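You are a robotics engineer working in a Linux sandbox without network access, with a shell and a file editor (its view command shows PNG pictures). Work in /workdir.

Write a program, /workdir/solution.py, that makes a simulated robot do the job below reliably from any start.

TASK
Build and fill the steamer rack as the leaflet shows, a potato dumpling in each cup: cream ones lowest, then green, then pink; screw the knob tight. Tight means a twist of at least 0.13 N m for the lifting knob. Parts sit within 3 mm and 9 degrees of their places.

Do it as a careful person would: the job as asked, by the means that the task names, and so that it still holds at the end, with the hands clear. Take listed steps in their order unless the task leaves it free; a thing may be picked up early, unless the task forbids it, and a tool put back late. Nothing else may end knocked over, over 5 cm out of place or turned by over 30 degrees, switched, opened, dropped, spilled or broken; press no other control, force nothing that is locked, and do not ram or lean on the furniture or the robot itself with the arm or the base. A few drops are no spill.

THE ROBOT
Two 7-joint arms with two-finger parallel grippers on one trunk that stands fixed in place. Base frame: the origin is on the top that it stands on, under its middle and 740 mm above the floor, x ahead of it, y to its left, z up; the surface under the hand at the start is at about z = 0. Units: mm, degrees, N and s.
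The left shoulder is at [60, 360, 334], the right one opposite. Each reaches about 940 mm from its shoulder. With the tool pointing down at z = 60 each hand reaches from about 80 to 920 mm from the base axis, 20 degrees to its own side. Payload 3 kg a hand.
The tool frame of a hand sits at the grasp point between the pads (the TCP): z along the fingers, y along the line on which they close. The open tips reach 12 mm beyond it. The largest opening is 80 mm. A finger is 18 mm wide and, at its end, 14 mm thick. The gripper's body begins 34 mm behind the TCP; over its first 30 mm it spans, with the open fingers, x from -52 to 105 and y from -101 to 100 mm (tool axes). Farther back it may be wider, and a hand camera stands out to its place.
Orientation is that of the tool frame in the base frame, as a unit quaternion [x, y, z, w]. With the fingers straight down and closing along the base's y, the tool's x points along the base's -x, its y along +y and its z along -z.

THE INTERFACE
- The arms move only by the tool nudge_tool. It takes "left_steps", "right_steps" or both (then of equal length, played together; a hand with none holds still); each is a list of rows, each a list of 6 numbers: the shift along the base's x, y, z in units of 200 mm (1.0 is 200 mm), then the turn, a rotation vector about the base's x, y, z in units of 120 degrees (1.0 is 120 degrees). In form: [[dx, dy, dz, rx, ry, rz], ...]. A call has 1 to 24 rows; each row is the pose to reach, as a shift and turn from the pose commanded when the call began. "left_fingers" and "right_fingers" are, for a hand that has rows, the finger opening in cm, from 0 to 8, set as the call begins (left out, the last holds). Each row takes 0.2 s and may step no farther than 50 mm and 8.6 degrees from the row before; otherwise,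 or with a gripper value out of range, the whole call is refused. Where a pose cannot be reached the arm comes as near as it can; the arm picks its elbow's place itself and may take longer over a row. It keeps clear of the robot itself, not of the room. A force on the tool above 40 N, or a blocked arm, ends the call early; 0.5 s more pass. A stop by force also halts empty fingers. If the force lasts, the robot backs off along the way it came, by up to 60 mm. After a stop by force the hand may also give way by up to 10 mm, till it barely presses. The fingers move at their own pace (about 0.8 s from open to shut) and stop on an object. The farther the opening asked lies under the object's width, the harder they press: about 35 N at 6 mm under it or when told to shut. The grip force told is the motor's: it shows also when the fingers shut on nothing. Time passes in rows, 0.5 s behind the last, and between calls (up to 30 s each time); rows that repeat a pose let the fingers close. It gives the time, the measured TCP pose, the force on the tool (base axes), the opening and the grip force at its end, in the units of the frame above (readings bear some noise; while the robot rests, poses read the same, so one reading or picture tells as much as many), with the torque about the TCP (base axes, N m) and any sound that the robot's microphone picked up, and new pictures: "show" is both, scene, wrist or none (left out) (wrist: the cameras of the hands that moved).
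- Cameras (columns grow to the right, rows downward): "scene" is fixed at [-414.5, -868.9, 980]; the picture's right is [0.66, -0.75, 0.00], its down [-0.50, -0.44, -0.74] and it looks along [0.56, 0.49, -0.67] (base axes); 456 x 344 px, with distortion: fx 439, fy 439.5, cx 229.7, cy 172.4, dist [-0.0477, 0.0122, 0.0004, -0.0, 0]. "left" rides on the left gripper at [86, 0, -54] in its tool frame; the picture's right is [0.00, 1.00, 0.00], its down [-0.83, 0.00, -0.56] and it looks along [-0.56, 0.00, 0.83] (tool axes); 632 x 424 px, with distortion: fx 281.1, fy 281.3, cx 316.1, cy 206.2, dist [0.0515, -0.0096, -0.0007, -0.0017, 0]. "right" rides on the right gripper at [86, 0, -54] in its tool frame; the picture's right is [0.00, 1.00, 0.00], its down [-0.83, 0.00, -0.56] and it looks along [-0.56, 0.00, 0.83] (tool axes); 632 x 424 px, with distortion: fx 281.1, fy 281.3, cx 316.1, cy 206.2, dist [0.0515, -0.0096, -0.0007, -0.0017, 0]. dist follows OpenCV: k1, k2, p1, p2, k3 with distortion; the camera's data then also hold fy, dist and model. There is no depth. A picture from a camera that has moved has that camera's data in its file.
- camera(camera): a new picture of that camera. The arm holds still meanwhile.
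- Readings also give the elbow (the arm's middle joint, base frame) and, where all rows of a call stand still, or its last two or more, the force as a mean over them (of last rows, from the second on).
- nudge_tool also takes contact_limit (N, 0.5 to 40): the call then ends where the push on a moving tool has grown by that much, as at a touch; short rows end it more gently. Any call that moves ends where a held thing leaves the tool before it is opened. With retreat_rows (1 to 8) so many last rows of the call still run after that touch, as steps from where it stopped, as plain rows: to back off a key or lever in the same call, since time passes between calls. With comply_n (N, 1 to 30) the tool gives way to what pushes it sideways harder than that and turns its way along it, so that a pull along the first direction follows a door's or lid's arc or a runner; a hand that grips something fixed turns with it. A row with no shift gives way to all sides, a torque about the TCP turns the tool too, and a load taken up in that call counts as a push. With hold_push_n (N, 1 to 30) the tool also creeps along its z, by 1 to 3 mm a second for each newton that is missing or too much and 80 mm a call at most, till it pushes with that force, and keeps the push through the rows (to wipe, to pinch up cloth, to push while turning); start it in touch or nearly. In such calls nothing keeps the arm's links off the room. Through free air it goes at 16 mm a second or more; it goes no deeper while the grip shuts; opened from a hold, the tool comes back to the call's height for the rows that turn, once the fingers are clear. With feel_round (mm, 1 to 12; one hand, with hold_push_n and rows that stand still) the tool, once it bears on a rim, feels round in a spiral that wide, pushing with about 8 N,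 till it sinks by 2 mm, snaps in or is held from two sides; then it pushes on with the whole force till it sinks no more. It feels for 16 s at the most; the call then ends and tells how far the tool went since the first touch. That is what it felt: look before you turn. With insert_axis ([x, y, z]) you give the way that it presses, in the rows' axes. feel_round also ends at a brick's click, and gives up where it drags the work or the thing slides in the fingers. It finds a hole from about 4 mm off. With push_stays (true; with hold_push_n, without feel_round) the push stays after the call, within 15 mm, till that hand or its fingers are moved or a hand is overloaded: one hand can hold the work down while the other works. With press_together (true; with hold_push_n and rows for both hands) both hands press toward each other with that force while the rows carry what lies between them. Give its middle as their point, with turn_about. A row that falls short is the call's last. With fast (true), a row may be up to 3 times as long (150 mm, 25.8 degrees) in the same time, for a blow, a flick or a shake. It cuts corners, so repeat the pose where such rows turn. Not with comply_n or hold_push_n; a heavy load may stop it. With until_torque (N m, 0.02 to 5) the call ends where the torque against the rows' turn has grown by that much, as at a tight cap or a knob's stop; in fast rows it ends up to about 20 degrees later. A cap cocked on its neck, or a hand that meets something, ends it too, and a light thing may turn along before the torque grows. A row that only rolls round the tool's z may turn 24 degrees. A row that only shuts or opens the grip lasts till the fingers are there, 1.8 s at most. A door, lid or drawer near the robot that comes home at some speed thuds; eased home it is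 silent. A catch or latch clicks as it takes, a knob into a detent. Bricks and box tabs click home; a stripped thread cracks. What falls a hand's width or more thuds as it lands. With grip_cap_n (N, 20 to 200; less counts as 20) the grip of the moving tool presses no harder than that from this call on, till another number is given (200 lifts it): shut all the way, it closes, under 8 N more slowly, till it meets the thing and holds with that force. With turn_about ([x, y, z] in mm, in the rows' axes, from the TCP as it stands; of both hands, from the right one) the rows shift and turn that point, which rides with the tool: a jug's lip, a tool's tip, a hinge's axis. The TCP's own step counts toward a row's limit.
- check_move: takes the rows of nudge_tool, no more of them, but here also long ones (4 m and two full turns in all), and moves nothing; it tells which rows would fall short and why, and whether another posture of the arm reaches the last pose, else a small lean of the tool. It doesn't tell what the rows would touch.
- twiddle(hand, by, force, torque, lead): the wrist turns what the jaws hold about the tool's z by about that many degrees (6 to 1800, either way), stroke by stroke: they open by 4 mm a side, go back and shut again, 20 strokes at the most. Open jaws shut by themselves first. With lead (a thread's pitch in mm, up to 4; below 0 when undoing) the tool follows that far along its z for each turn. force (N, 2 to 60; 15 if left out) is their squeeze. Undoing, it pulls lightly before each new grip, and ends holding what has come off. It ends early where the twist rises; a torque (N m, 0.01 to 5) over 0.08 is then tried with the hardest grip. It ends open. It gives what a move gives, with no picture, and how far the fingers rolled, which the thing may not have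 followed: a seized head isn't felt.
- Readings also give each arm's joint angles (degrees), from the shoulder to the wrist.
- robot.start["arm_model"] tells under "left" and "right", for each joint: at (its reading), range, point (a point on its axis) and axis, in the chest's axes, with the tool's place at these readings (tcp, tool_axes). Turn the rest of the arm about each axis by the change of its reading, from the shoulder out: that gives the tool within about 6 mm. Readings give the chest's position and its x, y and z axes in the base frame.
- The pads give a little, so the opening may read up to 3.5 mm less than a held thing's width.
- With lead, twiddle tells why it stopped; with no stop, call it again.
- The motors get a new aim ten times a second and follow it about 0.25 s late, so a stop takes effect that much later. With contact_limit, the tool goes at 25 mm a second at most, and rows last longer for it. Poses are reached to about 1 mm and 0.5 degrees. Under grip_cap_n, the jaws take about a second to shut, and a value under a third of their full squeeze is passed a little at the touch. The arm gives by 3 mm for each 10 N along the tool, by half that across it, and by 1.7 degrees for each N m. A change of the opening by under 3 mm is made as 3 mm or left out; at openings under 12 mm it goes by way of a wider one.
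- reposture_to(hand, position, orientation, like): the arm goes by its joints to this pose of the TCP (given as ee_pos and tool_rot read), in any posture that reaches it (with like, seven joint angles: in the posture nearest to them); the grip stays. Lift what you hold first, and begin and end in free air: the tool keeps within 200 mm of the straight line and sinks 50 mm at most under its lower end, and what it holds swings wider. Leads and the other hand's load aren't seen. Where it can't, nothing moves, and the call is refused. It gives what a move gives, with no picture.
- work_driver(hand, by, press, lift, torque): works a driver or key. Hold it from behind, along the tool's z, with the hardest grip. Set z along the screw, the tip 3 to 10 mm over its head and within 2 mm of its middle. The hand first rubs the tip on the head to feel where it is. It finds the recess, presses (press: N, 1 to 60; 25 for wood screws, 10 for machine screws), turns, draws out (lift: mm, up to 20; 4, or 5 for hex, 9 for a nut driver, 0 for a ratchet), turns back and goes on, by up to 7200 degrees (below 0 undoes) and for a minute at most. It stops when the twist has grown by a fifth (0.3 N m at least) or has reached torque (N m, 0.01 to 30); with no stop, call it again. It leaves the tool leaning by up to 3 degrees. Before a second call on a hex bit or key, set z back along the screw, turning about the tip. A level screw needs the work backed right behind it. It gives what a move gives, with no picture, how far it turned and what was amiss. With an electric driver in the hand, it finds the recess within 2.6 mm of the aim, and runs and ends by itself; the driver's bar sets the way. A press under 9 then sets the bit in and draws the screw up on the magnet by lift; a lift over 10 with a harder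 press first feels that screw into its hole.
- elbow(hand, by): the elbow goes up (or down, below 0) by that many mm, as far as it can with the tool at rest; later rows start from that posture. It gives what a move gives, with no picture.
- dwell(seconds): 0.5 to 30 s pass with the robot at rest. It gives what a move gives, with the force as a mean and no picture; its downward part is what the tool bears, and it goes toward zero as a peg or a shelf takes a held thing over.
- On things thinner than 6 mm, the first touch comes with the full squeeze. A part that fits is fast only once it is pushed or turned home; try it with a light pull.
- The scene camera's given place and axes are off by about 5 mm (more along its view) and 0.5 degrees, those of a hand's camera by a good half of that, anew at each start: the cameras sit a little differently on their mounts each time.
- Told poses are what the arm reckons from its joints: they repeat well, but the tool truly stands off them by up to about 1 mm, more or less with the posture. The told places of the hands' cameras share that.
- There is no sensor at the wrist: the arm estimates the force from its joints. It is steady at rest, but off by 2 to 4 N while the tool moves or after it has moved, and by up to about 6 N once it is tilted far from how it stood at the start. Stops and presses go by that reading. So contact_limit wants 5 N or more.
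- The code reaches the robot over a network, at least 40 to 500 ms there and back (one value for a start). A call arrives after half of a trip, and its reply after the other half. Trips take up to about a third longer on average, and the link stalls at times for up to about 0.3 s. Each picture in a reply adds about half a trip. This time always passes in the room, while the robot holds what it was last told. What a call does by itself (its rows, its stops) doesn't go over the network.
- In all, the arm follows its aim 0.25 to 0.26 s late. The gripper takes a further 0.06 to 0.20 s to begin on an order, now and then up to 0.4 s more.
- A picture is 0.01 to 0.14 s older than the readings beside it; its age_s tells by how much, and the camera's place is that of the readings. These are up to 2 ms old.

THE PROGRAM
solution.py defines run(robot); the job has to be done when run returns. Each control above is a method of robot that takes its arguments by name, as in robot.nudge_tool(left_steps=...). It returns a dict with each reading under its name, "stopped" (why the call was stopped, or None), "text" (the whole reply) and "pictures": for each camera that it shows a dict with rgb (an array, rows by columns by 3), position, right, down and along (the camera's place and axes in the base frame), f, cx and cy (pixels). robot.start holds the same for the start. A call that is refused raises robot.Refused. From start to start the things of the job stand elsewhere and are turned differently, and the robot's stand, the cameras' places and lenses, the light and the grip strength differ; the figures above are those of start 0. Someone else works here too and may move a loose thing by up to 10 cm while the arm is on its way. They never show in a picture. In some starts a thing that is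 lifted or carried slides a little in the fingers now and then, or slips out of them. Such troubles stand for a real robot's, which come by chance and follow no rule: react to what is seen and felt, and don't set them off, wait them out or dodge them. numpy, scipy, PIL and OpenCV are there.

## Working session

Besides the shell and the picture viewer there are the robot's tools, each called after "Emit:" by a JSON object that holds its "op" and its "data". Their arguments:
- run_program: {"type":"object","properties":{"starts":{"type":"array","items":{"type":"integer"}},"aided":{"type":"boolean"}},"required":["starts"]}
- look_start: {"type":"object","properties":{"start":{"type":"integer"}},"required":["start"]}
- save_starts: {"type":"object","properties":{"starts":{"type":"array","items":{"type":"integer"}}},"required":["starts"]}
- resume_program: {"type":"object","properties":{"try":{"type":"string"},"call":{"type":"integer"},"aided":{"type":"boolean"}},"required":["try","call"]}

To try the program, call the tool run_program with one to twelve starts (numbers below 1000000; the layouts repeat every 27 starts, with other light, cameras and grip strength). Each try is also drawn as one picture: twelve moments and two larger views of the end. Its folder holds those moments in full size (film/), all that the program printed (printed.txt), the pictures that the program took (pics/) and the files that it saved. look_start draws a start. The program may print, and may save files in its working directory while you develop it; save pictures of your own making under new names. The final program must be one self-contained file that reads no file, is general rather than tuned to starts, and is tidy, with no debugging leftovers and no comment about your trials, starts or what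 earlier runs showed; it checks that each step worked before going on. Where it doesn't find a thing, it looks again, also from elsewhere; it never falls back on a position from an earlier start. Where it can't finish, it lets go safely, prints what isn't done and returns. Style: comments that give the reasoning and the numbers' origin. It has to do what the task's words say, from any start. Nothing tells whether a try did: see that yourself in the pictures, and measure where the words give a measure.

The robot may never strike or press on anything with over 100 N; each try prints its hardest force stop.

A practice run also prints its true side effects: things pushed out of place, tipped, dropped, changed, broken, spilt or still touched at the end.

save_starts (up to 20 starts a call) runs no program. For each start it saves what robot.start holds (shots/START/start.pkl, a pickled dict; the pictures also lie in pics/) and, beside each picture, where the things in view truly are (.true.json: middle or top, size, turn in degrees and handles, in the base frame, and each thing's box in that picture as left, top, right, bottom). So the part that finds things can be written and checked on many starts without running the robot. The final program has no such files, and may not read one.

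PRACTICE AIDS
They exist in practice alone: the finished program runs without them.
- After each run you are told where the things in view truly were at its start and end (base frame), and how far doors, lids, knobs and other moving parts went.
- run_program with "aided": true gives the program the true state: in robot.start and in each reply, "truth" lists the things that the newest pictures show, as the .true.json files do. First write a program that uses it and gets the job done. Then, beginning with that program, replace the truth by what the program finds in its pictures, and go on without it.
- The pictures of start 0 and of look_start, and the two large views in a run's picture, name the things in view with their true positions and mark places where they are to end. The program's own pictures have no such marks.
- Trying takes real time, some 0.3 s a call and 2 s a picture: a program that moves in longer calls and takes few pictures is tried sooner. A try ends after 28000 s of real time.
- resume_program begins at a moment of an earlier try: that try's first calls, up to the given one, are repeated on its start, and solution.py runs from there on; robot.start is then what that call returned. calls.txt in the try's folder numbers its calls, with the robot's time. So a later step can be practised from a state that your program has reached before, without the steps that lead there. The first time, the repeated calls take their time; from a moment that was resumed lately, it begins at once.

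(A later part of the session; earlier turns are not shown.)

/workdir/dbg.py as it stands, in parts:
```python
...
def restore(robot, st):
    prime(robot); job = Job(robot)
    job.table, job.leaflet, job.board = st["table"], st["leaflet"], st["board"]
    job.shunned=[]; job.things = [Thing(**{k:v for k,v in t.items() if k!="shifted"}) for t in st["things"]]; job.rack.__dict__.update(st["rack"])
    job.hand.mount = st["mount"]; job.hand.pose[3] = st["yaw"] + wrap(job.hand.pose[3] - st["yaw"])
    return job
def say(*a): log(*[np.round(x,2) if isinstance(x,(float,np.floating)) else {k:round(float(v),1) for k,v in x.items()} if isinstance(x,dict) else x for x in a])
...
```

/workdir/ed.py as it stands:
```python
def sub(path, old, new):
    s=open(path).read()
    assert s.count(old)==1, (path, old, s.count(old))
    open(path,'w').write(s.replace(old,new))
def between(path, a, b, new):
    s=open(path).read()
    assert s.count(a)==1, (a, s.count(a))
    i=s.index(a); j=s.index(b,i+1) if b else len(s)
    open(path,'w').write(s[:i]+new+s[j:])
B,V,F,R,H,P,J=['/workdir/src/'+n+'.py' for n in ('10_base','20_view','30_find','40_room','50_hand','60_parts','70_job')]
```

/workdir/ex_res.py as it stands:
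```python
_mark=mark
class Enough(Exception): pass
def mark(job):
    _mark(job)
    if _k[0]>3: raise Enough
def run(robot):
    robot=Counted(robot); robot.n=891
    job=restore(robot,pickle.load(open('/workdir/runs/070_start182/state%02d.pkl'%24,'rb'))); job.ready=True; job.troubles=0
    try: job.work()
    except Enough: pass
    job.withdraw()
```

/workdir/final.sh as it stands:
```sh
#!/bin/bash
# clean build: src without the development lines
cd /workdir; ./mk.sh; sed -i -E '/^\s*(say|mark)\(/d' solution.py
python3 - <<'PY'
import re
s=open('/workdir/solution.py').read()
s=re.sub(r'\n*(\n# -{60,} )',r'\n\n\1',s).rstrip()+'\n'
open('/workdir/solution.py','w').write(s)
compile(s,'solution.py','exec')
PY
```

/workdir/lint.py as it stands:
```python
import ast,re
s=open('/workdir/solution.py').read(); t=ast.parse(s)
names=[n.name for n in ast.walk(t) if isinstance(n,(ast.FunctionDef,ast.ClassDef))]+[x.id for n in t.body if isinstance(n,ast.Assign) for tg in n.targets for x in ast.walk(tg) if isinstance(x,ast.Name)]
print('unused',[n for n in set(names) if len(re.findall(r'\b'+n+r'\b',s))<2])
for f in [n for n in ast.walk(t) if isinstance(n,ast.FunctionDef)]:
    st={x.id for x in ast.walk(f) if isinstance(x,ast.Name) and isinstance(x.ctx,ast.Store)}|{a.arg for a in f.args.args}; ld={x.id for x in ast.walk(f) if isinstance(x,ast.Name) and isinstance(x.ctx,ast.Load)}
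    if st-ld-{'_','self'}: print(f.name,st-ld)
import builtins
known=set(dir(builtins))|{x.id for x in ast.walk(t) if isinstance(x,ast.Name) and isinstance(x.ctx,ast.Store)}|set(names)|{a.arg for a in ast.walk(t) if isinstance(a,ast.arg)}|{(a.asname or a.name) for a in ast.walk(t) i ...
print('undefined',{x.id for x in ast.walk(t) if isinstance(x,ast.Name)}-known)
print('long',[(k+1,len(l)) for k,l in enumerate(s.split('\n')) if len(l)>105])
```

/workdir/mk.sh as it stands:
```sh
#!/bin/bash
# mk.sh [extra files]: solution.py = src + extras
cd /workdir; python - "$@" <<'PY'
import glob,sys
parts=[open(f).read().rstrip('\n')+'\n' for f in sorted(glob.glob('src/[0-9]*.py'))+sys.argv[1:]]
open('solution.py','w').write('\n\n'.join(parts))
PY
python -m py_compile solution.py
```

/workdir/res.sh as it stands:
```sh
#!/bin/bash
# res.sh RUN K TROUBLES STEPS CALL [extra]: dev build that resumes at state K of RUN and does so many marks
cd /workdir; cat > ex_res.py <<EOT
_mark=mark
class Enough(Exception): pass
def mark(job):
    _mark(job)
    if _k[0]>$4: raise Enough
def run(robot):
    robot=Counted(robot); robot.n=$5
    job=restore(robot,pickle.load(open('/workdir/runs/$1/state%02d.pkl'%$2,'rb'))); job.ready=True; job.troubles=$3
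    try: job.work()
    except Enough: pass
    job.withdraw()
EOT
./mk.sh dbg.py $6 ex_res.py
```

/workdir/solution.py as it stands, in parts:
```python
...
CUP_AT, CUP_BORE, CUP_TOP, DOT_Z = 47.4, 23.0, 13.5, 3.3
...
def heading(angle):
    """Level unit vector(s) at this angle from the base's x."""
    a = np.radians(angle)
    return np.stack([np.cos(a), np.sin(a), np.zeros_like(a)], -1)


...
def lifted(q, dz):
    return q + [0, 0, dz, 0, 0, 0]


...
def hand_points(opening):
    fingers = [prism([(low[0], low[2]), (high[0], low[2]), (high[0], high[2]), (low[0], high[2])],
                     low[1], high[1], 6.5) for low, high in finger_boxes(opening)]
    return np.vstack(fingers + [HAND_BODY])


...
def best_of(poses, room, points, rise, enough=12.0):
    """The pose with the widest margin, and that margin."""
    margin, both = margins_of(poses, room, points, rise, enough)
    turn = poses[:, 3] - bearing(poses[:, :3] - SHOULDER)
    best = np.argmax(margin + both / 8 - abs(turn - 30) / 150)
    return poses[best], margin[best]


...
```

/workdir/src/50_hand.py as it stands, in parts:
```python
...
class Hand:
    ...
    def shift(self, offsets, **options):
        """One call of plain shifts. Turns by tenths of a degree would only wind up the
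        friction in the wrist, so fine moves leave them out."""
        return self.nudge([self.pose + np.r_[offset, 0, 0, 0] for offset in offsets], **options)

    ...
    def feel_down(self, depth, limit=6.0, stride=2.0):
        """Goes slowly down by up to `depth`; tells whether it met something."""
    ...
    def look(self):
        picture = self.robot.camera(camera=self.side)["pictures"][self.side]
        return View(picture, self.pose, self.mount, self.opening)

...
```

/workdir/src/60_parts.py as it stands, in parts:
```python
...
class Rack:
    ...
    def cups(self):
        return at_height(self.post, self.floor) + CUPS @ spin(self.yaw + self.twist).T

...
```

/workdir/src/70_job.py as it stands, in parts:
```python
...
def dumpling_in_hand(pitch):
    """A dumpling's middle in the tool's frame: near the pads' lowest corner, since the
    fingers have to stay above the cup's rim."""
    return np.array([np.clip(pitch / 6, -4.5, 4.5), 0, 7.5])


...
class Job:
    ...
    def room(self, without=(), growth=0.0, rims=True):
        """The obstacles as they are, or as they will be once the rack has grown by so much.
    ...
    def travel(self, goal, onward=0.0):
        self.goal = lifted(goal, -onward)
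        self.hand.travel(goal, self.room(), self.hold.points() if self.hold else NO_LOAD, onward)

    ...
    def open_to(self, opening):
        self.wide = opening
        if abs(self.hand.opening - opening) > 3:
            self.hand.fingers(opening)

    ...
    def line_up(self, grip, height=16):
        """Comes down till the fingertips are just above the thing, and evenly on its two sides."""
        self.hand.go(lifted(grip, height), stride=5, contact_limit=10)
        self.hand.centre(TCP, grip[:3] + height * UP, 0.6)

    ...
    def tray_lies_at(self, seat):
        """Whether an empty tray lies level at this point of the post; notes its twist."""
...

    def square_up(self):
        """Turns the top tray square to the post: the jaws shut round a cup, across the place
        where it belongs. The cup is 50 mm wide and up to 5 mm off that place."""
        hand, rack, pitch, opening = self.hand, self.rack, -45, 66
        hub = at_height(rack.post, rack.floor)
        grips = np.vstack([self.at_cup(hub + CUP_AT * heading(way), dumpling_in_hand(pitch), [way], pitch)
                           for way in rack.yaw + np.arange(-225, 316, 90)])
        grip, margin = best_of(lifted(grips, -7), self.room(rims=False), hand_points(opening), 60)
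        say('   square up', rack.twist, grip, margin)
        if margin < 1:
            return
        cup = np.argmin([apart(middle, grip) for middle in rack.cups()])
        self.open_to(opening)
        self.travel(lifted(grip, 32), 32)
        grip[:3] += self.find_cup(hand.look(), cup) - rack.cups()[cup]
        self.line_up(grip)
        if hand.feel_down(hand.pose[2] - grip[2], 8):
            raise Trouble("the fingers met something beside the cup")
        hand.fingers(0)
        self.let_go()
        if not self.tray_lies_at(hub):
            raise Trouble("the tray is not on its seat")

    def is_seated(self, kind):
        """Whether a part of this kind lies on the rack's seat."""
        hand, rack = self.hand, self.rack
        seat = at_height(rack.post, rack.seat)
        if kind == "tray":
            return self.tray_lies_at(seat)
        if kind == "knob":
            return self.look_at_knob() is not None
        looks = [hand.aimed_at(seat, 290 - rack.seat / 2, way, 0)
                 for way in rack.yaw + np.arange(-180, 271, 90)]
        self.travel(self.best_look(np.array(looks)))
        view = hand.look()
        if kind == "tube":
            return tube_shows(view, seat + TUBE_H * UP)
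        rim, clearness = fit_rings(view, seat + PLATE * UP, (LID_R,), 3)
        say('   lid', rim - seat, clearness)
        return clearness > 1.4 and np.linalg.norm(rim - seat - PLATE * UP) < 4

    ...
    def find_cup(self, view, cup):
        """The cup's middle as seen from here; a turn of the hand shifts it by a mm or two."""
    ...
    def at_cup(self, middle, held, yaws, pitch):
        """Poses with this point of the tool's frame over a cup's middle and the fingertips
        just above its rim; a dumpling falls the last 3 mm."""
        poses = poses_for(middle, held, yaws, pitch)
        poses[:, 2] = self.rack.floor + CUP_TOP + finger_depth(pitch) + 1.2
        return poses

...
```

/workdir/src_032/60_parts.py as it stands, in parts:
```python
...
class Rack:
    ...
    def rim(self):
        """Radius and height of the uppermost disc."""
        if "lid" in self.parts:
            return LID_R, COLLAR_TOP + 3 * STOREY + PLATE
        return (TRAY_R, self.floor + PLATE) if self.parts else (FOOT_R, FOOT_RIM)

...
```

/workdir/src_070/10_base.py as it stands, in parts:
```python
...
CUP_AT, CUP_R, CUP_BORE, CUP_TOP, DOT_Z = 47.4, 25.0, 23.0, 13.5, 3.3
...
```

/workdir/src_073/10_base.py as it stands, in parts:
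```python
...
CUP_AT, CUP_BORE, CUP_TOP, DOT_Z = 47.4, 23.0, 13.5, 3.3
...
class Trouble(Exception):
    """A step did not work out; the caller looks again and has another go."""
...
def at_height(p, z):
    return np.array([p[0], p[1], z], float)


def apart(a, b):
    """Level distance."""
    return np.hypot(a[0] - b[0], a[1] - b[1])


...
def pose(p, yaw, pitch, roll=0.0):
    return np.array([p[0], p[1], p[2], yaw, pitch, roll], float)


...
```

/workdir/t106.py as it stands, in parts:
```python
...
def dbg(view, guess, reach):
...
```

```bash
cd /workdir && cat > e12.py <<'EOF'
from ed import *
sub(J,'''        grips = np.vstack([self.at_cup(hub + CUP_AT * heading(way), dumpling_in_hand(pitch), [way], pitch)
                           for way in rack.yaw + np.arange(-225, 316, 90)])
''','''        grips = [self.at_cup(hub + CUP_AT * heading(way), dumpling_in_hand(pitch), [way], pitch)[0]
                 for way in rack.yaw + np.arange(-225, 316, 90)]
''')
sub(J,'''best_of(lifted(grips, -7), self.room(rims=False), hand_points(opening), 60)''','''best_of(lifted(np.array(grips), -7), self.room(rims=False), hand_points(opening), 60)''')
EOF
python3 e12.py; python3 - <<'EOF'
s=open('/workdir/dbg.py').read()
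s=s.replace('''    job.hand.mount = st["mount"];''','''    if "gauged_at" not in st["rack"]: job.rack.gauged_at = job.rack.post
    job.hand.mount = st["mount"];''')
open('/workdir/dbg.py','w').write(s)
EOF
./final.sh; python3 lint.py; sed -n 1,40p solution.py; grep -n "class Rack" -A110 src/60_parts.py; tail -c 3200 src/70_job.py
```

```text
unused []
undefined set()
long [(2166, 108)]
"""Builds and fills the dumpling steamer as its leaflet shows.

The leaflet's order: foot; three times a tray, then a spacer tube and four dumplings
(cream, green, pink); lid; knob. The right arm does the work and finds everything
with its hand camera, which it first calibrates on the perforations of a tray.
The post is taller than the fingers are long, so the hand leans away from it and
lowers each part to or near its seat. Each step is checked in a picture. When one
has not worked, the program looks at everything anew, stands up what has fallen
over, and goes on from what the rack then shows.

Units are mm, degrees and N. A pose is [x, y, z, yaw, pitch, roll] of the TCP. With
all angles 0 the fingers point down and the camera is on the side of -x; with a
negative pitch the hand leans away from the camera's side, which puts the camera on top.
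"""
from itertools import combinations, islice, permutations, product

import cv2
import numpy as np
from scipy.optimize import least_squares, minimize
from scipy.spatial import cKDTree
from scipy.spatial.transform import Rotation

# The parts, as measured in calibrated close-up pictures.
FOOT_R, FOOT_RIM, COLLAR_TOP = 68.0, 11.0, 24.0
POST_HALF, POST_SHOULDER, POST_TOP, STUD_FACE_R = 5.0, 174.0, 189.0, 2.0
TRAY_R, PLATE, HUB_R, HUB_TOP, HOLE_HALF = 76.0, 3.0, 12.5, 18.0, 5.5
CUP_AT, CUP_BORE, CUP_TOP, DOT_Z = 47.4, 23.0, 13.5, 3.3
TUBE_R, TUBE_BORE, TUBE_H = 11.25, 7.5, 28.0
LID_R, LID_TOP = 60.0, 12.0
KNOB_R, KNOB_H, NECK_R, KNOB_SEAT, THREAD_PITCH = 17.5, 28.0, 10.0, 175.6, 1.0
DUMPLING_R, DUMPLING_H, BOARD_TOP = 20.0, 29.0, 10.0
STOREY = HUB_TOP + TUBE_H
LID_RIM = COLLAR_TOP + 3 * STOREY + PLATE
COLOURS = ("cream", "green", "pink")
# The small things, which roll and tip over when they fall: their convex outlines and their
# holes, as radius and height from the middle. A dumpling is much the same either way up.
PROFILES = {"tube": [(TUBE_R, -14), (TUBE_R, 14)],
            "knob": [(NECK_R, -14), (KNOB_R, -1), (KNOB_R, 9), (14.5, 14)],
            **dict.fromkeys(COLOURS, [(10, -14.5), (16.4, -10), (18.8, -5.7), (19.9, 0),
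                                      (18.8, 5.7), (16.4, 10), (10, 14.5)])}
47:class Rack:
48-    """The foot and what sits on its post."""
49-
50-    def __init__(self):
51-        # The post's place and yaw, and where it stood when that yaw was measured.
52-        self.post, self.yaw, self.gauged_at = None, 0.0, None
53-        self.parts = []
54-        # The top tray: its turn from the post's yaw and which of its cups are filled.
55-        self.twist, self.filled = 0.0, set()
56-        self.tight = False
57-
58-    @property
59-    def seat(self):
60-        """The height at which the next part comes to rest."""
61-        return COLLAR_TOP + sum(SHAPES[kind][-1][1] for kind in self.parts)
62-
63-    @property
64-    def floor(self):
65-        """The height of the top tray's underside."""
66-        return COLLAR_TOP + STOREY * (self.parts.count("tray") - 1)
67-
68-    @property
69-    def colour(self):
70-        """The colour that belongs on the top tray."""
71-        return COLOURS[self.parts.count("tray") - 1]
72-
73-    @property
74-    def next(self):
75-        """The kind of thing that the leaflet asks for next; None when all is done."""
76-        if self.parts[-1:] == ["tube"] and len(self.filled) < 4:
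77-            return self.colour
78-        return None if self.tight else (STACK + ["twist"])[len(self.parts)]
79-
80-    @property
81-    def rims(self):
82-        """Radius and height of the disc that is the rack's outline from above, and of the
83-        next one, which may be on already."""
84-        rims = {"top": (TRAY_R, self.floor + PLATE) if self.parts else (FOOT_R, FOOT_RIM)}
85-        return {**rims, "next": (TRAY_R, self.seat + PLATE)} if self.next == "tray" else rims
86-
87-    def lacks(self, kind):
88-        """How many things of this kind have yet to go onto the rack."""
89-        if kind not in COLOURS:
90-            return STACK.count(kind) - self.parts.count(kind)
91-        ahead = COLOURS.index(kind) + 1 - self.parts.count("tray")
92-        return 4 - len(self.filled) if ahead == 0 else 4 * (ahead > 0)
93-
94-    def stands_well(self, leeway):
95-        """Whether all four cups can be filled. A cup that points at the shoulder cannot, so
96-        a face of the post has to; and nearer than 340 mm the elbow is at its end."""
97-        return (abs(apart(self.post, SHOULDER) - 380) < 40 * leeway
98-                and abs(wrap(self.yaw - bearing(self.post - SHOULDER), 90)) < 10 * leeway)
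99-
100-    def cups(self):
101-        return at_height(self.post, self.floor) + CUPS @ spin(self.yaw + self.twist).T
102-
103-    def move_to(self, post, yaw):
104-        self.post = self.gauged_at = post
105-        self.yaw += wrap(yaw - self.yaw, 90)
106-
107-    def columns(self, rims=True):
108-        middle = list(self.post[:2])
109-        corners = self.post + ring(POST_HALF, 0, 4) @ spin(self.yaw + 45).T
110-        columns = [middle + [3, POST_TOP], middle + [POST_HALF, POST_SHOULDER + 1],
111-                   middle + [HUB_R, self.seat], middle + [FOOT_R, FOOT_RIM + 6],
112-                   *[[*corner[:2], 2.1, POST_SHOULDER + 1] for corner in corners]]
113-        if self.parts:
114-            columns.append(middle + [TRAY_R, self.floor + (CUP_TOP if rims else PLATE)])
115-            for cup in self.cups()[sorted(self.filled)]:
116-                columns += Thing(COLOURS[0], cup + (PLATE + 1) * UP).columns()
117-        if "lid" in self.parts:
118-            columns.append(middle + [LID_R, LID_RIM])
119-        if "knob" in self.parts:
120-            columns.append(middle + [KNOB_R, POST_TOP + KNOB_H])
121-        return columns
122-
123-
124-class Hold:
125-    """How a part sits in the hand: the middle of its underside and its axes in the tool's frame."""
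126-
127-    def __init__(self, thing, tcp, tool_axes, at, axes):
128-        self.thing = thing
129-        self.at, self.axes = tool_axes.T @ (at - tcp), tool_axes.T @ axes
130-
131-    @property
132-    def middle(self):
133-        return self.at + self.axes[:, 2] * SHAPES[self.thing.kind][-1][1] / 2
134-
135-    def seen_from(self, view):
136-        """The part's place and axes in the room when this picture was taken."""
137-        return view.tcp + view.tool_axes @ self.at, view.tool_axes @ self.axes
138-
139-    def carry(self, point, part_yaw, yaw_near):
140-        """The hand's pose that has the part level at this point and yaw."""
141-        axes = spin(part_yaw) @ self.axes.T
142-        return pose_from(point - axes @ self.at, axes, yaw_near)
143-
144-    def poses(self, point, part_yaws):
145-        """All such poses, also those that differ by a full turn of the wrist."""
146-        poses = np.array([self.carry(point, part_yaw, near) for part_yaw in part_yaws
147-                          for near in (0, 110)])
148-        return np.unique(poses.round(3), axis=0)
149-
150-    def points(self):
151-        return body_of(self.thing.kind) @ self.axes.T + self.middle
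152-
153-
154-def name_of(kind):
155-    return kind + " dumpling" if kind in COLOURS else kind.replace("twist", "knob's tightening")
f or the work does not get on.
        leeway = 1.5 if rack.parts and self.troubles < 2 else 1
        if kind in ("tray", "tube", *COLOURS) and not rack.stands_well(leeway):
            self.stand_rack()
        elif awkward := self.awkward_thing():
            self.free(awkward)
        elif kind in COLOURS:
            self.add_dumpling(kind)
        elif kind == "knob":
            self.add_knob()
        elif kind == "twist":
            self.tighten()
        else:
            self.add_part(kind)

    def free_hand(self):
        """Sets down what the hand still holds; a part that is round the post would jam
        if pulled, and is left to slide down."""
        if self.hold and not self.threaded and self.still_holds():
            self.set_aside()
        self.let_go()

    def recover(self):
        """Frees the hand and looks at everything anew."""
        rack = self.rack
        self.shunned += [] if self.goal is None else [self.goal]
        self.hand.unfold(self.room())
        self.rack_in_doubt = True
        self.free_hand()
        view = self.look_down_on_rack()
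        self.rack_in_doubt = False
        if "knob" not in rack.parts:
            self.find_post()
        # A part that left the fingers over the post may have found its seat all the same.
        if rack.next in STACK and self.is_seated(rack.next):
            rack.parts.append(rack.next)
        elif rack.parts and "lid" not in rack.parts:
            self.count_cups(view)
        self.survey()

    def work(self):
        """Does step after step, 22 if all goes well; gives up after twelve troubles with one."""
        setbacks = []
        for _ in range(100):
            stage = len(self.rack.parts), len(self.rack.filled)
            if self.rack.next is None or setbacks.count(stage) >= 12:
                return
            try:
                if not self.ready:
                    self.prepare()
                elif self.troubles:
                    self.recover()
                self.goal = None
                mark(self)
                if self.rack.next:
                    self.step()
                self.troubles = 0
            # A fit to a picture that shows nothing of use ends in a ValueError.
            except (Trouble, self.robot.Refused, ValueError) as trouble:
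                print("Looking again:", trouble)
                mark(self)
                self.troubles += 1
                setbacks.append(stage)

    def withdraw(self):
        hand = self.hand
        try:
            self.free_hand()
            if self.rack.post is not None:
                self.travel(self.eye_at(at_height(self.rack.post, 420), -20))
        except (Trouble, self.robot.Refused):
            # What is still held is lowered till it rests on something.
            for _ in range(10 if self.hold else 0):
                if hand.shift(np.outer(range(1, 21), -2 * UP), contact_limit=6):
                    break
            self.let_go()
            hand.follow([lifted(hand.pose, 100)])


def run(robot):
    job = Job(robot)
    job.work()
    job.withdraw()
    if job.rack.next:
        print("Not done: the leaflet's steps from the", name_of(job.rack.next), "on.")
```

```bash
cd /workdir && cat > e13.py <<'EOF'
from ed import *
sub(J,'''        grips = [self.at_cup(hub + CUP_AT * heading(way), dumpling_in_hand(pitch), [way], pitch)[0]
                 for way in rack.yaw + np.arange(-225, 316, 90)]
''','''        grips = [self.at_cup(hub + CUP_AT * heading(way), dumpling_in_hand(pitch), [way], pitch)[0]
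                 for way in rack.yaw + np.arange(-225, 316, 90)]
        grips = lifted(np.array(grips), -7)
''')
sub(J,'''best_of(lifted(np.array(grips), -7), self.room(rims=False), hand_points(opening), 60)''','''best_of(grips, self.room(rims=False), hand_points(opening), 60)''')
EOF
python3 e13.py; ./final.sh; python3 lint.py; ./res.sh 072_start194 3 0 1 143; cat lg.sh; grep -n "^# " runs/072_start194/log.txt | head -6; ls runs | tail -3
```

```text
unused []
undefined set()
long []
#!/bin/bash
# lg.sh RUN [width]: condensed log
f=runs/$1/log.txt; [ -f $f ] || f=runs/$1/printed.txt
grep -v "{'taken'\|{\"right joints\|{\"left joints" $f | sed "s/; the commanded pose.*//; s/  */ /g" | cut -c1-${2:-150}
4:# 0 tray call 30 pic 9 t 43.8 cpu 8
8:# 1 tray call 62 pic 16 t 95.5 cpu 11
13:# 2 tray call 87 pic 19 t 145.9 cpu 14
28:# 3 tube call 143 pic 32 t 233.7 cpu 19
45:# 4 cream call 170 pic 38 t 283.8 cpu 23
56:# 5 cream call 198 pic 43 t 337.9 cpu 28
073_start310
073_start311
073_start312
```

Emit:
{"op": "resume_program", "data": {"try": "072_start194", "call": 143, "aided": true}}

```text
start 194: the program ran to its end; ended at 303 s after 39 calls; force stops 0; side effects: none; picture: runs/074_start194/film.png
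truly, at the start (base frame, mm): steamer foot middle [328.0, -199.0, 94.0], turned -88.0 degrees; plain dumpling middle [230.0, -583.0, 25.0], turned -92.0 degrees; plain dumpling middle [374.0, -589.0, 25.0], turned -92.0 degrees; plain dumpling middle [302.0, -586.0, 25.0], turned -92.0 degrees; plain dumpling middle [235.0, -448.0, 25.0], turned -92.0 degrees; steamer tray middle [257.0, -28.0, 9.0], turned -86.0 degrees; spacer tube middle [198.0, -143.0, 14.0], turned -112.0 degrees; spinach dumpling middle [376.0, -521.0, 25.0], turned -92.0 degrees; spinach dumpling middle [382.0, -385.0, 25.0], turned -92.0 degrees; spinach dumpling middle [232.0, -516.0, 25.0], turned -92.0 degrees; spinach dumpling middle [304.0, -518.0, 25.0], turned -92.0 degrees; steamer tray middle [460.0, -10.0, 9.0], turned -104.0 degrees; spacer tube middle [177.0, -195.0, 14.0], turned -92.0 degrees; beet dumpling middle [307.0, -450.0, 25.0], turned -92.0 degrees; beet dumpling middle [379.0, -453.0, 25.0], turned -92.0 degrees; beet dumpling middle [238.0, -380.0, 25.0], turned -92.0 degrees
truly, at the end (base frame, mm): steamer foot middle [373.0, -188.0, 94.0], turned -63.0 degrees; plain dumpling middle [230.0, -583.0, 25.0], turned -92.0 degrees; plain dumpling middle [374.0, -589.0, 25.0], turned -92.0 degrees; plain dumpling middle [302.0, -586.0, 25.0], turned -92.0 degrees; plain dumpling middle [235.0, -448.0, 25.0], turned -92.0 degrees; steamer tray middle [373.0, -188.0, 33.0], turned -69.0 degrees; spacer tube middle [198.0, -143.0, 14.0], turned -112.0 degrees; spinach dumpling middle [376.0, -521.0, 25.0], turned -92.0 degrees; spinach dumpling middle [382.0, -385.0, 25.0], turned -92.0 degrees; spinach dumpling middle [232.0, -516.0, 25.0], turned -92.0 degrees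; spinach dumpling middle [304.0, -518.0, 25.0], turned -92.0 degrees; steamer tray middle [460.0, -10.0, 9.0], turned -104.0 degrees; spacer tube middle [280.0, 21.0, 14.0], turned -42.0 degrees; beet dumpling middle [307.0, -450.0, 25.0], turned -92.0 degrees; beet dumpling middle [379.0, -453.0, 25.0], turned -92.0 degrees; beet dumpling middle [238.0, -380.0, 25.0], turned -92.0 degrees
Looking again: the stud does not show in the hole
```

```bash
cd /workdir && ./lg.sh 074_start194 200; sed -n 13,45p runs/072_start194/log.txt | cut -c1-170
```

```text
# 0 tube call 145 pic 0 t 235.3 cpu 0
 square up 2.3 [ 384.61 -141.59 46.55 73.6 -45. 0. ] 4.7
 dots [0.23 0.07 3.3 ]
 seated [2.12 0.98 0.06] -7.9 0.11
 rings [ 1.11 -0.98 0.5 ] 2.83 0.61
 seen tube [ 177.22 -195.14 28. ] [ 1.2 -0.9 28. ] 0.0
 grip [ 181.05 -191.92 23. 40. -38. 0. ] [ 0.45 0.32 -0. ] 22.1 31.9
 rings 2.46
 in hand [-0.08 -0.35 1.12] [0. 0. 0.]
 lowest [ 372.45 -183.55 99.88 70.05 -38.04 -0.44] 36
 rings 2.14
 in hand [-0.1 -0.17 0.37] [0. 0. 0.]
 rings 2.3
 in hand [-0.06 0.06 0. ] [0. 0. 0.]
 stud [] [ 0.35 0.33 176.71]
Looking again: the stud does not show in the hole
# 1 tube call 174 pic 6 t 282.8 cpu 3
 aside [280. 21.05 0. ] 80.0 [280.02 27.04 21.58 90. -38. 0. ] 11.0
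# 2 tray call 87 pic 19 t 145.9 cpu 14
   inspected knob [ 497.86 -398.79   13.76] [-0.47 -0.71 -2.24] 0.0 3.09 020 021 022
   post [-0.2  0.3  0. ] -0.36
   seen tray [257.18 -27.68   0.13] [ 0.43 -0.62  0.13] 4.18
   seen tray [257.05 -28.07  -0.07] [-0.13 -0.39 -0.07] 4.16
   grip [260.04 -27.85  22.     4.16 -45.     0.  ] [-0.34 -0.05 -0.2 ] 24.3 31.6
   in hand [-0.06 -0.13  0.11] [-0.12 -0.05 -0.03]
   lowest [ 372.57 -187.23   96.69   28.83  -44.87   -0.06] 51
   in hand [-0.01  0.01 -0.03] [-0.09 -0.    0.01]
   in hand [ 0.01 -0.01  0.05] [ 0.07 -0.02 -0.01]
   stud [array([  0.44,  -0.51, 189.  ])] [  0.5    0.35 176.81]
   in hand [ 0.12  0.05 -0.  ] [ 0.13 -0.4   0.04]
   wiggled [ -0.62   0.3  168.61] [ 0.9  0.1 -0.6]
   lowered [-0.12  0.2  75.41] [-0.1  0.1 -0.8]
   seated [0.04 0.29 0.05] 2.3 0.14
# 3 tube call 143 pic 32 t 233.7 cpu 19
   rings [ 1.26 -0.97  0.5 ] 2.87 0.6
   seen tube [ 177.37 -195.14   28.  ] [ 1.35 -0.9  28.  ] 0.0
   grip [ 181.2  -191.92   23.     40.    -38.      0.  ] [0.5  0.02 0.1 ] 22.2 31.9
   rings 2.46
   in hand [ 0.01 -0.6   0.75] [0. 0. 0.]
   lowest [ 375.54 -186.07  100.35   30.19  -37.76    0.41] 36
   rings 2.31
   in hand [-0.3  -0.13  1.11] [0. 0. 0.]
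   rings 2.43
   in hand [ 0.16  0.13 -0.37] [0. 0. 0.]
   stud [array([ -0.17,   0.07, 189.  ])] [  0.67   0.39 177.17]
   rings 2.37
   in hand [0. 0. 0.] [0. 0. 0.]
   wiggled [ -0.66  -0.38 168.67] [ 0.9 -0.1  0.7]
   lowered [ 0.34  0.42 79.17] [ 2.1 -0.1  1.6]
   wall 0.56
# 4 cream call 170 pic 38 t 283.8 cpu 23
```

```bash
cd /workdir && cut -d' ' -f1-5,20-24 runs/074_start194/arm.txt | head -22; sed -n 144,160p runs/074_start194/calls.txt | cut -c1-220; ls runs/074_start194 runs/074_start194/film
```

```text
144.000 235.300 407.800 -135.100 236.500 34.300 0.000 2.000 -0.600 -0.500
146.000 237.800 407.800 -135.100 236.400 66.300 0.100 1.900 -0.300 -0.700
148.000 240.800 385.100 -141.700 88.400 66.300 0.000 2.500 -1.200 2.100
149.000 242.100 384.400 -142.100 79.000 66.300 0.100 1.900 -1.100 2.100
151.000 244.500 385.000 -141.300 62.500 66.300 0.100 2.000 -0.500 2.000
152.000 247.000 385.400 -141.300 46.800 66.300 0.100 1.500 -0.300 1.200
153.000 249.700 384.900 -141.200 46.500 0.000 25.700 2.700 0.300 -0.300
154.000 251.700 385.000 -141.900 45.900 65.700 0.100 1.900 0.300 -0.200
156.000 254.900 408.300 -135.100 237.900 65.700 0.000 0.300 -0.300 -0.300
158.000 258.200 408.300 -135.000 237.900 39.600 0.100 0.300 -0.200 0.000
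160.000 261.700 179.400 -190.900 64.500 39.600 0.000 -0.600 -0.900 1.000
161.000 263.100 180.300 -191.200 55.200 39.600 0.100 0.600 -0.200 1.200
163.000 265.500 181.100 -192.000 38.700 39.600 0.000 1.700 0.900 0.600
164.000 268.000 181.500 -191.600 23.000 39.600 0.000 2.800 0.700 0.200
165.000 269.700 181.500 -191.600 23.000 22.100 31.900 2.800 0.600 0.300
166.000 271.600 180.600 -192.000 57.700 22.100 32.100 0.500 1.300 -1.600
169.000 276.900 372.700 -183.500 229.100 22.100 32.100 2.200 0.400 1.200
170.000 278.200 372.300 -183.500 219.200 22.100 31.800 1.600 -1.500 1.500
172.000 280.300 372.500 -183.300 213.500 22.100 32.100 2.800 -0.500 -1.200
173.000 282.800 372.900 -183.000 198.200 22.100 32.200 3.000 -0.100 -0.400
176.000 289.200 280.200 26.900 66.400 22.100 32.400 2.400 -0.500 0.100
177.000 290.600 280.100 26.300 57.000 22.100 32.200 2.000 -1.100 -0.300
144 235.3 s dwell
145 235.5 s camera
146 237.8 s nudge_tool
147 238.1 s check_move
148 240.8 s nudge_tool
149 242.1 s nudge_tool
150 242.3 s camera
151 244.5 s nudge_tool
152 247.0 s nudge_tool
153 249.7 s nudge_tool
154 251.7 s nudge_tool
155 252.0 s check_move
156 254.9 s nudge_tool
157 255.2 s camera
158 258.2 s nudge_tool
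159 258.6 s check_move
160 261.7 s nudge_tool
runs/074_start194:
001.pkl
002.pkl
003.pkl
004.pkl
005.pkl
006.pkl
arm.txt
calls.txt
film
film.png
log.txt
pics
printed.txt
solution.py
state00.pkl
state01.pkl

runs/074_start194/film:
00_0s.png
01_22s.png
02_41s.png
03_68s.png
04_85s.png
05_104s.png
06_127s.png
07_152s.png
08_180s.png
09_226s.png
10_265s.png
11_303s.png
```

```bash
cd /workdir && grep -n "def shift" -B1 -A50 src/50_hand.py | head -90; grep -n "def fingers" -A22 src/50_hand.py; grep -n "^CUPS" -B2 -A3 src/*.py
```

```text
73-
74:    def shift(self, offsets, **options):
75-        """One call of plain shifts. Turns by tenths of a degree would only wind up the
76-        friction in the wrist, so fine moves leave them out."""
77-        return self.nudge([self.pose + np.r_[offset, 0, 0, 0] for offset in offsets], **options)
78-
79-    def point(self, held):
80-        """Where this point of the tool's frame is now."""
81-        return self.pose[:3] + axes_of(self.pose) @ held
82-
83-    def centre(self, held, goal, within):
84-        """Brings a point of the tool's frame to the goal. The joints stick and slip by
85-        up to a millimetre, so this takes some tries."""
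86-        for _ in range(8):
87-            miss = goal - self.point(held)
88-            if np.hypot(*miss[:2]) < within and abs(miss[2]) < 1.0:
89-                break
90-            self.shift([0.8 * miss] * 3)
91-
92-    def feel_down(self, depth, limit=6.0, stride=2.0):
93-        """Goes slowly down by up to `depth`; tells whether it met something."""
94-        count = min(int(abs(depth) / stride) + 1, 23)
95-        stopped = self.shift(np.outer(np.minimum(np.arange(1, count + 2), count), -UP * depth / count),
96-                             contact_limit=limit)
97-        if stopped and "force" not in stopped and "held" not in stopped:
98-            raise Trouble(f"a move was cut short: {stopped}")
99-        return bool(stopped)
100-
101-    def steady_grip(self):
102-        """The grip force once the fingers have settled; a single reading scatters by 0.4 N."""
103-        self.robot.dwell(seconds=0.5)
104-        return np.mean([self.note(self.robot.dwell(seconds=0.5))[self.side + "_grasp_force"]
105-                        for _ in range(4)])
106-
107-    def fingers(self, opening):
108-        self.nudge([self.pose] * 3, opening=opening)
109-
110-    def look(self):
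111-        picture = self.robot.camera(camera=self.side)["pictures"][self.side]
112-        return View(picture, self.pose, self.mount, self.opening)
113-
114-    def in_sight(self, distance):
115-        """The point of the tool's frame that lies this far ahead of the camera."""
116-        return self.mount[:3] + distance * turned(self.mount[3:])[:, 2]
117-
118-    def aimed_at(self, point, distance, yaw, pitch):
119-        """The pose whose camera has this point in the middle of its picture."""
120-        return poses_for(point, self.in_sight(distance), [yaw], pitch)[0]
121-
122-    def reaches(self, waypoints):
123-        """Whether the arm, as it stands, can follow the waypoints without meeting itself."""
124-        steps = steps_along([self.pose, *waypoints], 20)
107:    def fingers(self, opening):
108-        self.nudge([self.pose] * 3, opening=opening)
109-
110-    def look(self):
111-        picture = self.robot.camera(camera=self.side)["pictures"][self.side]
112-        return View(picture, self.pose, self.mount, self.opening)
113-
114-    def in_sight(self, distance):
115-        """The point of the tool's frame that lies this far ahead of the camera."""
116-        return self.mount[:3] + distance * turned(self.mount[3:])[:, 2]
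117-
118-    def aimed_at(self, point, distance, yaw, pitch):
119-        """The pose whose camera has this point in the middle of its picture."""
120-        return poses_for(point, self.in_sight(distance), [yaw], pitch)[0]
121-
122-    def reaches(self, waypoints):
123-        """Whether the arm, as it stands, can follow the waypoints without meeting itself."""
124-        steps = steps_along([self.pose, *waypoints], 20)
125-        steps = steps[np.unique(np.linspace(0, len(steps) - 1, 24).round().astype(int))]
126-        reply = self.robot.check_move(**{self.side + "_steps": rows_for(self.pose, steps)})
127-        return "fall short" not in reply["text"]
128-
129-    def raise_elbow(self):
src/30_find.py-345-
src/30_find.py-346-
src/30_find.py:347:CUPS = CUP_AT * heading(np.arange(4) * 90.0 + 45)
src/30_find.py-348-CUP_DOTS = np.vstack([[0, 0, 0], ring(8.0, 0, 4), ring(15.2, 0, 12)])
src/30_find.py-349-TRAY_DOTS = (CUPS[:, None] + CUP_DOTS).reshape(-1, 3) + DOT_Z * UP
src/30_find.py-350-
```

```bash
cd /workdir && python3 - <<'EOF'
import re
p='/workdir/src/70_job.py'
s=open(p).read()
a=s.index("    def square_up(self):"); b=s.index("    def is_seated(self, kind):")
s=s[:a]+'''    def square_up(self):
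        """Turns the top tray square to the post. The open jaws come down round a cup, and one
        of them pushes it slowly; shutting them would rock the tray and slip off the rim."""
        hand, rack, pitch, opening = self.hand, self.rack, -45, 2 * CUP_R + 8
        hub = at_height(rack.post, rack.floor)
        grips = [self.at_cup(hub + CUP_AT * heading(way), dumpling_in_hand(pitch), [way], pitch)[0]
                 for way in rack.yaw + rack.twist + np.arange(-225, 316, 90)]
        grip, margin = best_of(lifted(np.array(grips), -7), self.room(rims=False),
                               hand_points(opening), 60)
        say('   square up', rack.twist, grip, margin)
        if margin < 1:
            return
        cup = np.argmin([apart(middle, grip) for middle in rack.cups()])
        self.open_to(opening)
        self.travel(lifted(grip, 32), 32)
        grip[:3] += self.find_cup(hand.look(), cup) - rack.cups()[cup]
        self.line_up(grip)
        if hand.feel_down(hand.pose[2] - grip[2], 8):
            raise Trouble("the fingers met something beside the cup")
        way = -np.sign(rack.twist) * heading(grip[3] + 90)
        far = (grip - hand.pose)[:3] @ way + hand.opening / 2 - CUP_R + CUP_AT * np.radians(abs(rack.twist))
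        hand.shift(np.outer(np.minimum(np.arange(1, 19) / 16, 1) * far, way), contact_limit=8)
        say('   pushed', far, (hand.pose - grip)[:3] @ way, hand.opening)
        hand.shift(np.outer([1, 2, 3, 3], -way))
        if not self.tray_lies_at(hub):
            raise Trouble("the tray is not on its seat")

'''+s[b:]
open(p,'w').write(s)
EOF
cat > e14.py <<'EOF'
from ed import *
sub(B,'CUP_AT, CUP_BORE, CUP_TOP, DOT_Z = 47.4, 23.0, 13.5, 3.3','CUP_AT, CUP_BORE, CUP_R, CUP_TOP, DOT_Z = 47.4, 23.0, 25.0, 13.5, 3.3')
EOF
python3 e14.py; grep -n "CUP_R" src/*.py | head; ./res.sh 072_start194 3 0 1 143
```

```text
src/10_base.py:27:CUP_AT, CUP_BORE, CUP_R, CUP_TOP, DOT_Z = 47.4, 23.0, 25.0, 13.5, 3.3
src/70_job.py:767:        hand, rack, pitch, opening = self.hand, self.rack, -45, 2 * CUP_R + 8
src/70_job.py:784:        far = (grip - hand.pose)[:3] @ way + hand.opening / 2 - CUP_R + CUP_AT * np.radians(abs(rack.twist))
```

Emit:
{"op": "resume_program", "data": {"try": "072_start194", "call": 143, "aided": true}}

```text
start 194: the program ran to its end; ended at 310 s after 43 calls; force stops 0; side effects: none; picture: runs/075_start194/film.png
truly, at the start (base frame, mm): steamer foot middle [328.0, -199.0, 94.0], turned -88.0 degrees; plain dumpling middle [230.0, -583.0, 25.0], turned -92.0 degrees; plain dumpling middle [374.0, -589.0, 25.0], turned -92.0 degrees; plain dumpling middle [302.0, -586.0, 25.0], turned -92.0 degrees; plain dumpling middle [235.0, -448.0, 25.0], turned -92.0 degrees; steamer tray middle [257.0, -28.0, 9.0], turned -86.0 degrees; spacer tube middle [198.0, -143.0, 14.0], turned -112.0 degrees; spinach dumpling middle [376.0, -521.0, 25.0], turned -92.0 degrees; spinach dumpling middle [382.0, -385.0, 25.0], turned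 -92.0 degrees; spinach dumpling middle [232.0, -516.0, 25.0], turned -92.0 degrees; spinach dumpling middle [304.0, -518.0, 25.0], turned -92.0 degrees; steamer tray middle [460.0, -10.0, 9.0], turned -104.0 degrees; spacer tube middle [177.0, -195.0, 14.0], turned -92.0 degrees; beet dumpling middle [307.0, -450.0, 25.0], turned -92.0 degrees; beet dumpling middle [379.0, -453.0, 25.0], turned -92.0 degrees; beet dumpling middle [238.0, -380.0, 25.0], turned -92.0 degrees
truly, at the end (base frame, mm): steamer foot middle [370.0, -189.0, 94.0], turned -61.0 degrees; plain dumpling middle [230.0, -583.0, 25.0], turned -92.0 degrees; plain dumpling middle [374.0, -589.0, 25.0], turned -92.0 degrees; plain dumpling middle [302.0, -586.0, 25.0], turned -92.0 degrees; plain dumpling middle [235.0, -448.0, 25.0], turned -92.0 degrees; steamer tray middle [371.0, -189.0, 33.0], turned -61.0 degrees; spacer tube middle [198.0, -143.0, 14.0], turned -112.0 degrees; spinach dumpling middle [376.0, -521.0, 25.0], turned -92.0 degrees; spinach dumpling middle [382.0, -385.0, 25.0], turned -92.0 degrees; spinach dumpling middle [232.0, -516.0, 25.0], turned -92.0 degrees; spinach dumpling middle [304.0, -518.0, 25.0], turned -92.0 degrees; steamer tray middle [460.0, -10.0, 9.0], turned -104.0 degrees; spacer tube middle [371.0, -189.0, 56.0], turned -100.0 degrees; beet dumpling middle [307.0, -450.0, 25.0], turned -92.0 degrees; beet dumpling middle [379.0, -453.0, 25.0], turned -92.0 degrees; beet dumpling middle [238.0, -380.0, 25.0], turned -92.0 degrees
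```

```bash
cd /workdir && ./lg.sh $(ls runs | tail -1) 200
```

```text
# 0 tube call 145 pic 0 t 235.3 cpu 0
 square up 2.3 [ 382.7 -141.07 46.55 75.89 -45. 0. ] 4.7
 dots [0.08 0.17 3.3 ]
 pushed 5.71 5.87 58.2
 seated [ 0.05 -0.17 0. ] 0.4 0.16
 rings [ 1.18 -1.05 0.5 ] 2.8 0.67
 seen tube [ 177.3 -195.21 28. ] [ 1.27 -0.98 28. ] 0.0
 grip [ 181.13 -192. 23. 40. -38. 0. ] [ 0.07 -0. 0.1 ] 22.2 32.6
 rings 2.43
 in hand [-0.2 -0.24 1.12] [0. 0. 0.]
 lowest [ 375.26 -186.41 99.98 30.37 -38.19 0.37] 36
 rings 2.33
 in hand [-0.14 -0.19 0.74] [0. 0. 0.]
 rings 2.3
 in hand [ 0.1 0.06 -0.37] [0. 0. 0.]
 stud [array([ -0.16, 0.24, 189. ]), array([ -0.15, 0.24, 189. ])] [ -0.02 0.29 176.61]
 rings 2.36
 in hand [0.12 0.06 0. ] [0. 0. 0.]
 wiggled [ 0.66 0.31 167.91] [ 0.7 -0.3 -0.4]
 lowered [-0.34 -0.59 78.11] [2.4 0. 1.5]
 wall 0.6
# 1 cream call 184 pic 8 t 305.4 cpu 3
```

```bash
cd /workdir && ./res.sh 070_start177 3 0 1 149
```

```text
(no output)
```

Emit:
{"op": "resume_program", "data": {"try": "070_start177", "call": 149}}

```text
start 177: the program ran to its end; ended at 361 s after 46 calls; force stops 0; side effects: none; picture: runs/076_start177/film.png
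truly, at the start (base frame, mm): steamer foot middle [377.0, -229.0, 94.0], turned -108.0 degrees; plain dumpling middle [250.0, -588.0, 25.0], turned -89.0 degrees; plain dumpling middle [394.0, -584.0, 25.0], turned -89.0 degrees; plain dumpling middle [322.0, -586.0, 25.0], turned -89.0 degrees; plain dumpling middle [247.0, -452.0, 25.0], turned -89.0 degrees; steamer tray middle [267.0, -16.0, 9.0], turned -86.0 degrees; spacer tube middle [178.0, -161.0, 14.0], turned -118.0 degrees; spinach dumpling middle [393.0, -516.0, 25.0], turned -89.0 degrees; spinach dumpling middle [390.0, -380.0, 25.0], turned -89.0 degrees; spinach dumpling middle [249.0, -520.0, 25.0], turned -89.0 degrees; spinach dumpling middle [321.0, -518.0, 25.0], turned -89.0 degrees; steamer tray middle [460.0, -10.0, 9.0], turned -104.0 degrees; spacer tube middle [258.0, -197.0, 14.0], turned -89.0 degrees; beet dumpling middle [319.0, -450.0, 25.0], turned -89.0 degrees; beet dumpling middle [391.0, -448.0, 25.0], turned -89.0 degrees; beet dumpling middle [246.0, -384.0, 25.0], turned -89.0 degrees
truly, at the end (base frame, mm): steamer foot middle [389.0, -200.0, 94.0], turned -64.0 degrees; plain dumpling middle [250.0, -588.0, 25.0], turned -89.0 degrees; plain dumpling middle [394.0, -584.0, 25.0], turned -89.0 degrees; plain dumpling middle [322.0, -586.0, 25.0], turned -89.0 degrees; plain dumpling middle [247.0, -452.0, 25.0], turned -89.0 degrees; steamer tray middle [267.0, -16.0, 9.0], turned -86.0 degrees; spacer tube middle [178.0, -161.0, 14.0], turned -118.0 degrees; spinach dumpling middle [393.0, -516.0, 25.0], turned -89.0 degrees; spinach dumpling middle [390.0, -380.0, 25.0], turned -89.0 degrees; spinach dumpling middle [249.0, -520.0, 25.0], turned -89.0 degrees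; spinach dumpling middle [321.0, -518.0, 25.0], turned -89.0 degrees; steamer tray middle [388.0, -200.0, 33.0], turned -155.0 degrees; spacer tube middle [258.0, -197.0, 14.0], turned -89.0 degrees; beet dumpling middle [319.0, -450.0, 25.0], turned -89.0 degrees; beet dumpling middle [391.0, -448.0, 25.0], turned -89.0 degrees; beet dumpling middle [246.0, -384.0, 25.0], turned -89.0 degrees
```

```bash
cd /workdir && ./lg.sh $(ls runs | tail -1) 200 | head -8;  ./res.sh 070_start184 9 0 1 347
```

```text
# 0 tube call 151 pic 0 t 273.8 cpu 0
 square up -1.92 [ 406.33 -153.59 46.55 68.46 -45. 0. ] 4.7
 dots [ 0.35 -0.45 3.3 ]
 pushed 5.69 5.53 58.3
 seated [ 0.19 -0.32 -0.21] -0.93 0.16
 rings [ 1.12 -0.47 -1.52] 2.08 0.75
 seen tube [ 191.82 -229.56 28. ] [ 0.9 -0.75 28. ] 0.0
 grip [ 194.69 -225.46 23. 55. -38. 0. ] [ 0.21 -0.14 0.2 ] 22.1 25.4
```

Emit:
{"op": "resume_program", "data": {"try": "070_start184", "call": 347}}

```text
start 184: the program ran to its end; ended at 707 s after 41 calls; force stops 0; side effects: none; picture: runs/077_start184/film.png
truly, at the start (base frame, mm): steamer foot middle [375.0, -206.0, 94.0], turned -93.0 degrees; plain dumpling middle [367.0, -610.0, 25.0], turned -99.0 degrees; plain dumpling middle [296.0, -599.0, 25.0], turned -99.0 degrees; plain dumpling middle [245.0, -453.0, 25.0], turned -99.0 degrees; steamer tray middle [228.0, -17.0, 9.0], turned -85.0 degrees; spacer tube middle [181.0, -155.0, 14.0], turned -66.0 degrees; spinach dumpling middle [377.0, -543.0, 25.0], turned -99.0 degrees; spinach dumpling middle [398.0, -408.0, 25.0], turned -99.0 degrees; spinach dumpling middle [235.0, -521.0, 25.0], turned -99.0 degrees; spinach dumpling middle [306.0, -532.0, 25.0], turned -99.0 degrees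; steamer tray middle [453.0, -23.0, 9.0], turned -100.0 degrees; spacer tube middle [249.0, -215.0, 14.0], turned -82.0 degrees; beet dumpling middle [316.0, -464.0, 25.0], turned -99.0 degrees; beet dumpling middle [388.0, -475.0, 25.0], turned -99.0 degrees; beet dumpling middle [256.0, -386.0, 25.0], turned -99.0 degrees; beet dumpling middle [327.0, -397.0, 25.0], turned -99.0 degrees
truly, at the end (base frame, mm): steamer foot middle [395.0, -216.0, 94.0], turned -67.0 degrees; plain dumpling middle [352.0, -200.0, 42.0], turned 33.0 degrees; steamer tray middle [395.0, -216.0, 79.0], turned -63.0 degrees; spacer tube middle [181.0, -155.0, 14.0], turned -66.0 degrees; spinach dumpling middle [377.0, -543.0, 25.0], turned -99.0 degrees; spinach dumpling middle [398.0, -408.0, 25.0], turned -99.0 degrees; spinach dumpling middle [235.0, -520.0, 25.0], turned -99.0 degrees; spinach dumpling middle [306.0, -532.0, 25.0], turned -99.0 degrees; steamer tray middle [395.0, -216.0, 33.0], turned -158.0 degrees; beet dumpling middle [316.0, -464.0, 25.0], turned -99.0 degrees; beet dumpling middle [388.0, -475.0, 25.0], turned -99.0 degrees; beet dumpling middle [256.0, -386.0, 25.0], turned -99.0 degrees; beet dumpling middle [327.0, -397.0, 25.0], turned -99.0 degrees; steamer tray middle [246.0, 167.0, 9.0], turned -70.0 degrees; spacer tube middle [395.0, -216.0, 102.0], turned -161.0 degrees; drip cover middle [476.0, 199.0, 7.0], turned -58.0 degrees
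```

```bash
cd /workdir && ./lg.sh $(ls runs | tail -1) 200 | head -30
```

```text
# 0 tube call 349 pic 0 t 630.5 cpu 0
 square up -5.62 [ 416.06 -171.32 92.55 65.41 -45. 0. ] 4.7
 dots [0.08 0.1 3.3 ]
 pushed 9.12 8.95 58.5
 seated [-0.28 -0. 0.08] 0.47 0.07
 rings [1.03 1.29 0.52] 1.81 2.24
 seen tube [ 240.57 -255.79 28. ] [ 1.05 1.27 28. ] 0.0
 grip [ 237.82 -251.03 24. 120. -55. 0. ] [ 0.48 -0.57 0.7 ] 21.8 29.4
 rings 2.25
 in hand [ 0.23 -0.17 -1.21] [0. 0. 0.]
 lowest [ 398.69 -212.51 113.91 49.91 -55.01 -0.04] 0
 rings 2.01
 in hand [ 0.04 0.08 -1.23] [0. 0. 0.]
 rings 2.03
 in hand [0. 0. 0.] [0. 0. 0.]
 stud [array([ -0.03, 0.06, 189. ]), array([ -0.02, 0.08, 189. ])] [ 0.06 -0.09 177.15]
 rings 2.07
 in hand [-0.01 -0.02 -0.41] [0. 0. 0.]
 wiggled [ 0.38 -0.26 167.44] [-1.1 -0.6 -1. ]
 lowered [-0.22 0.34 88.54] [-0.1 -0.2 -0.3]
 wall 0.57
# 1 green call 386 pic 8 t 702.7 cpu 2
```

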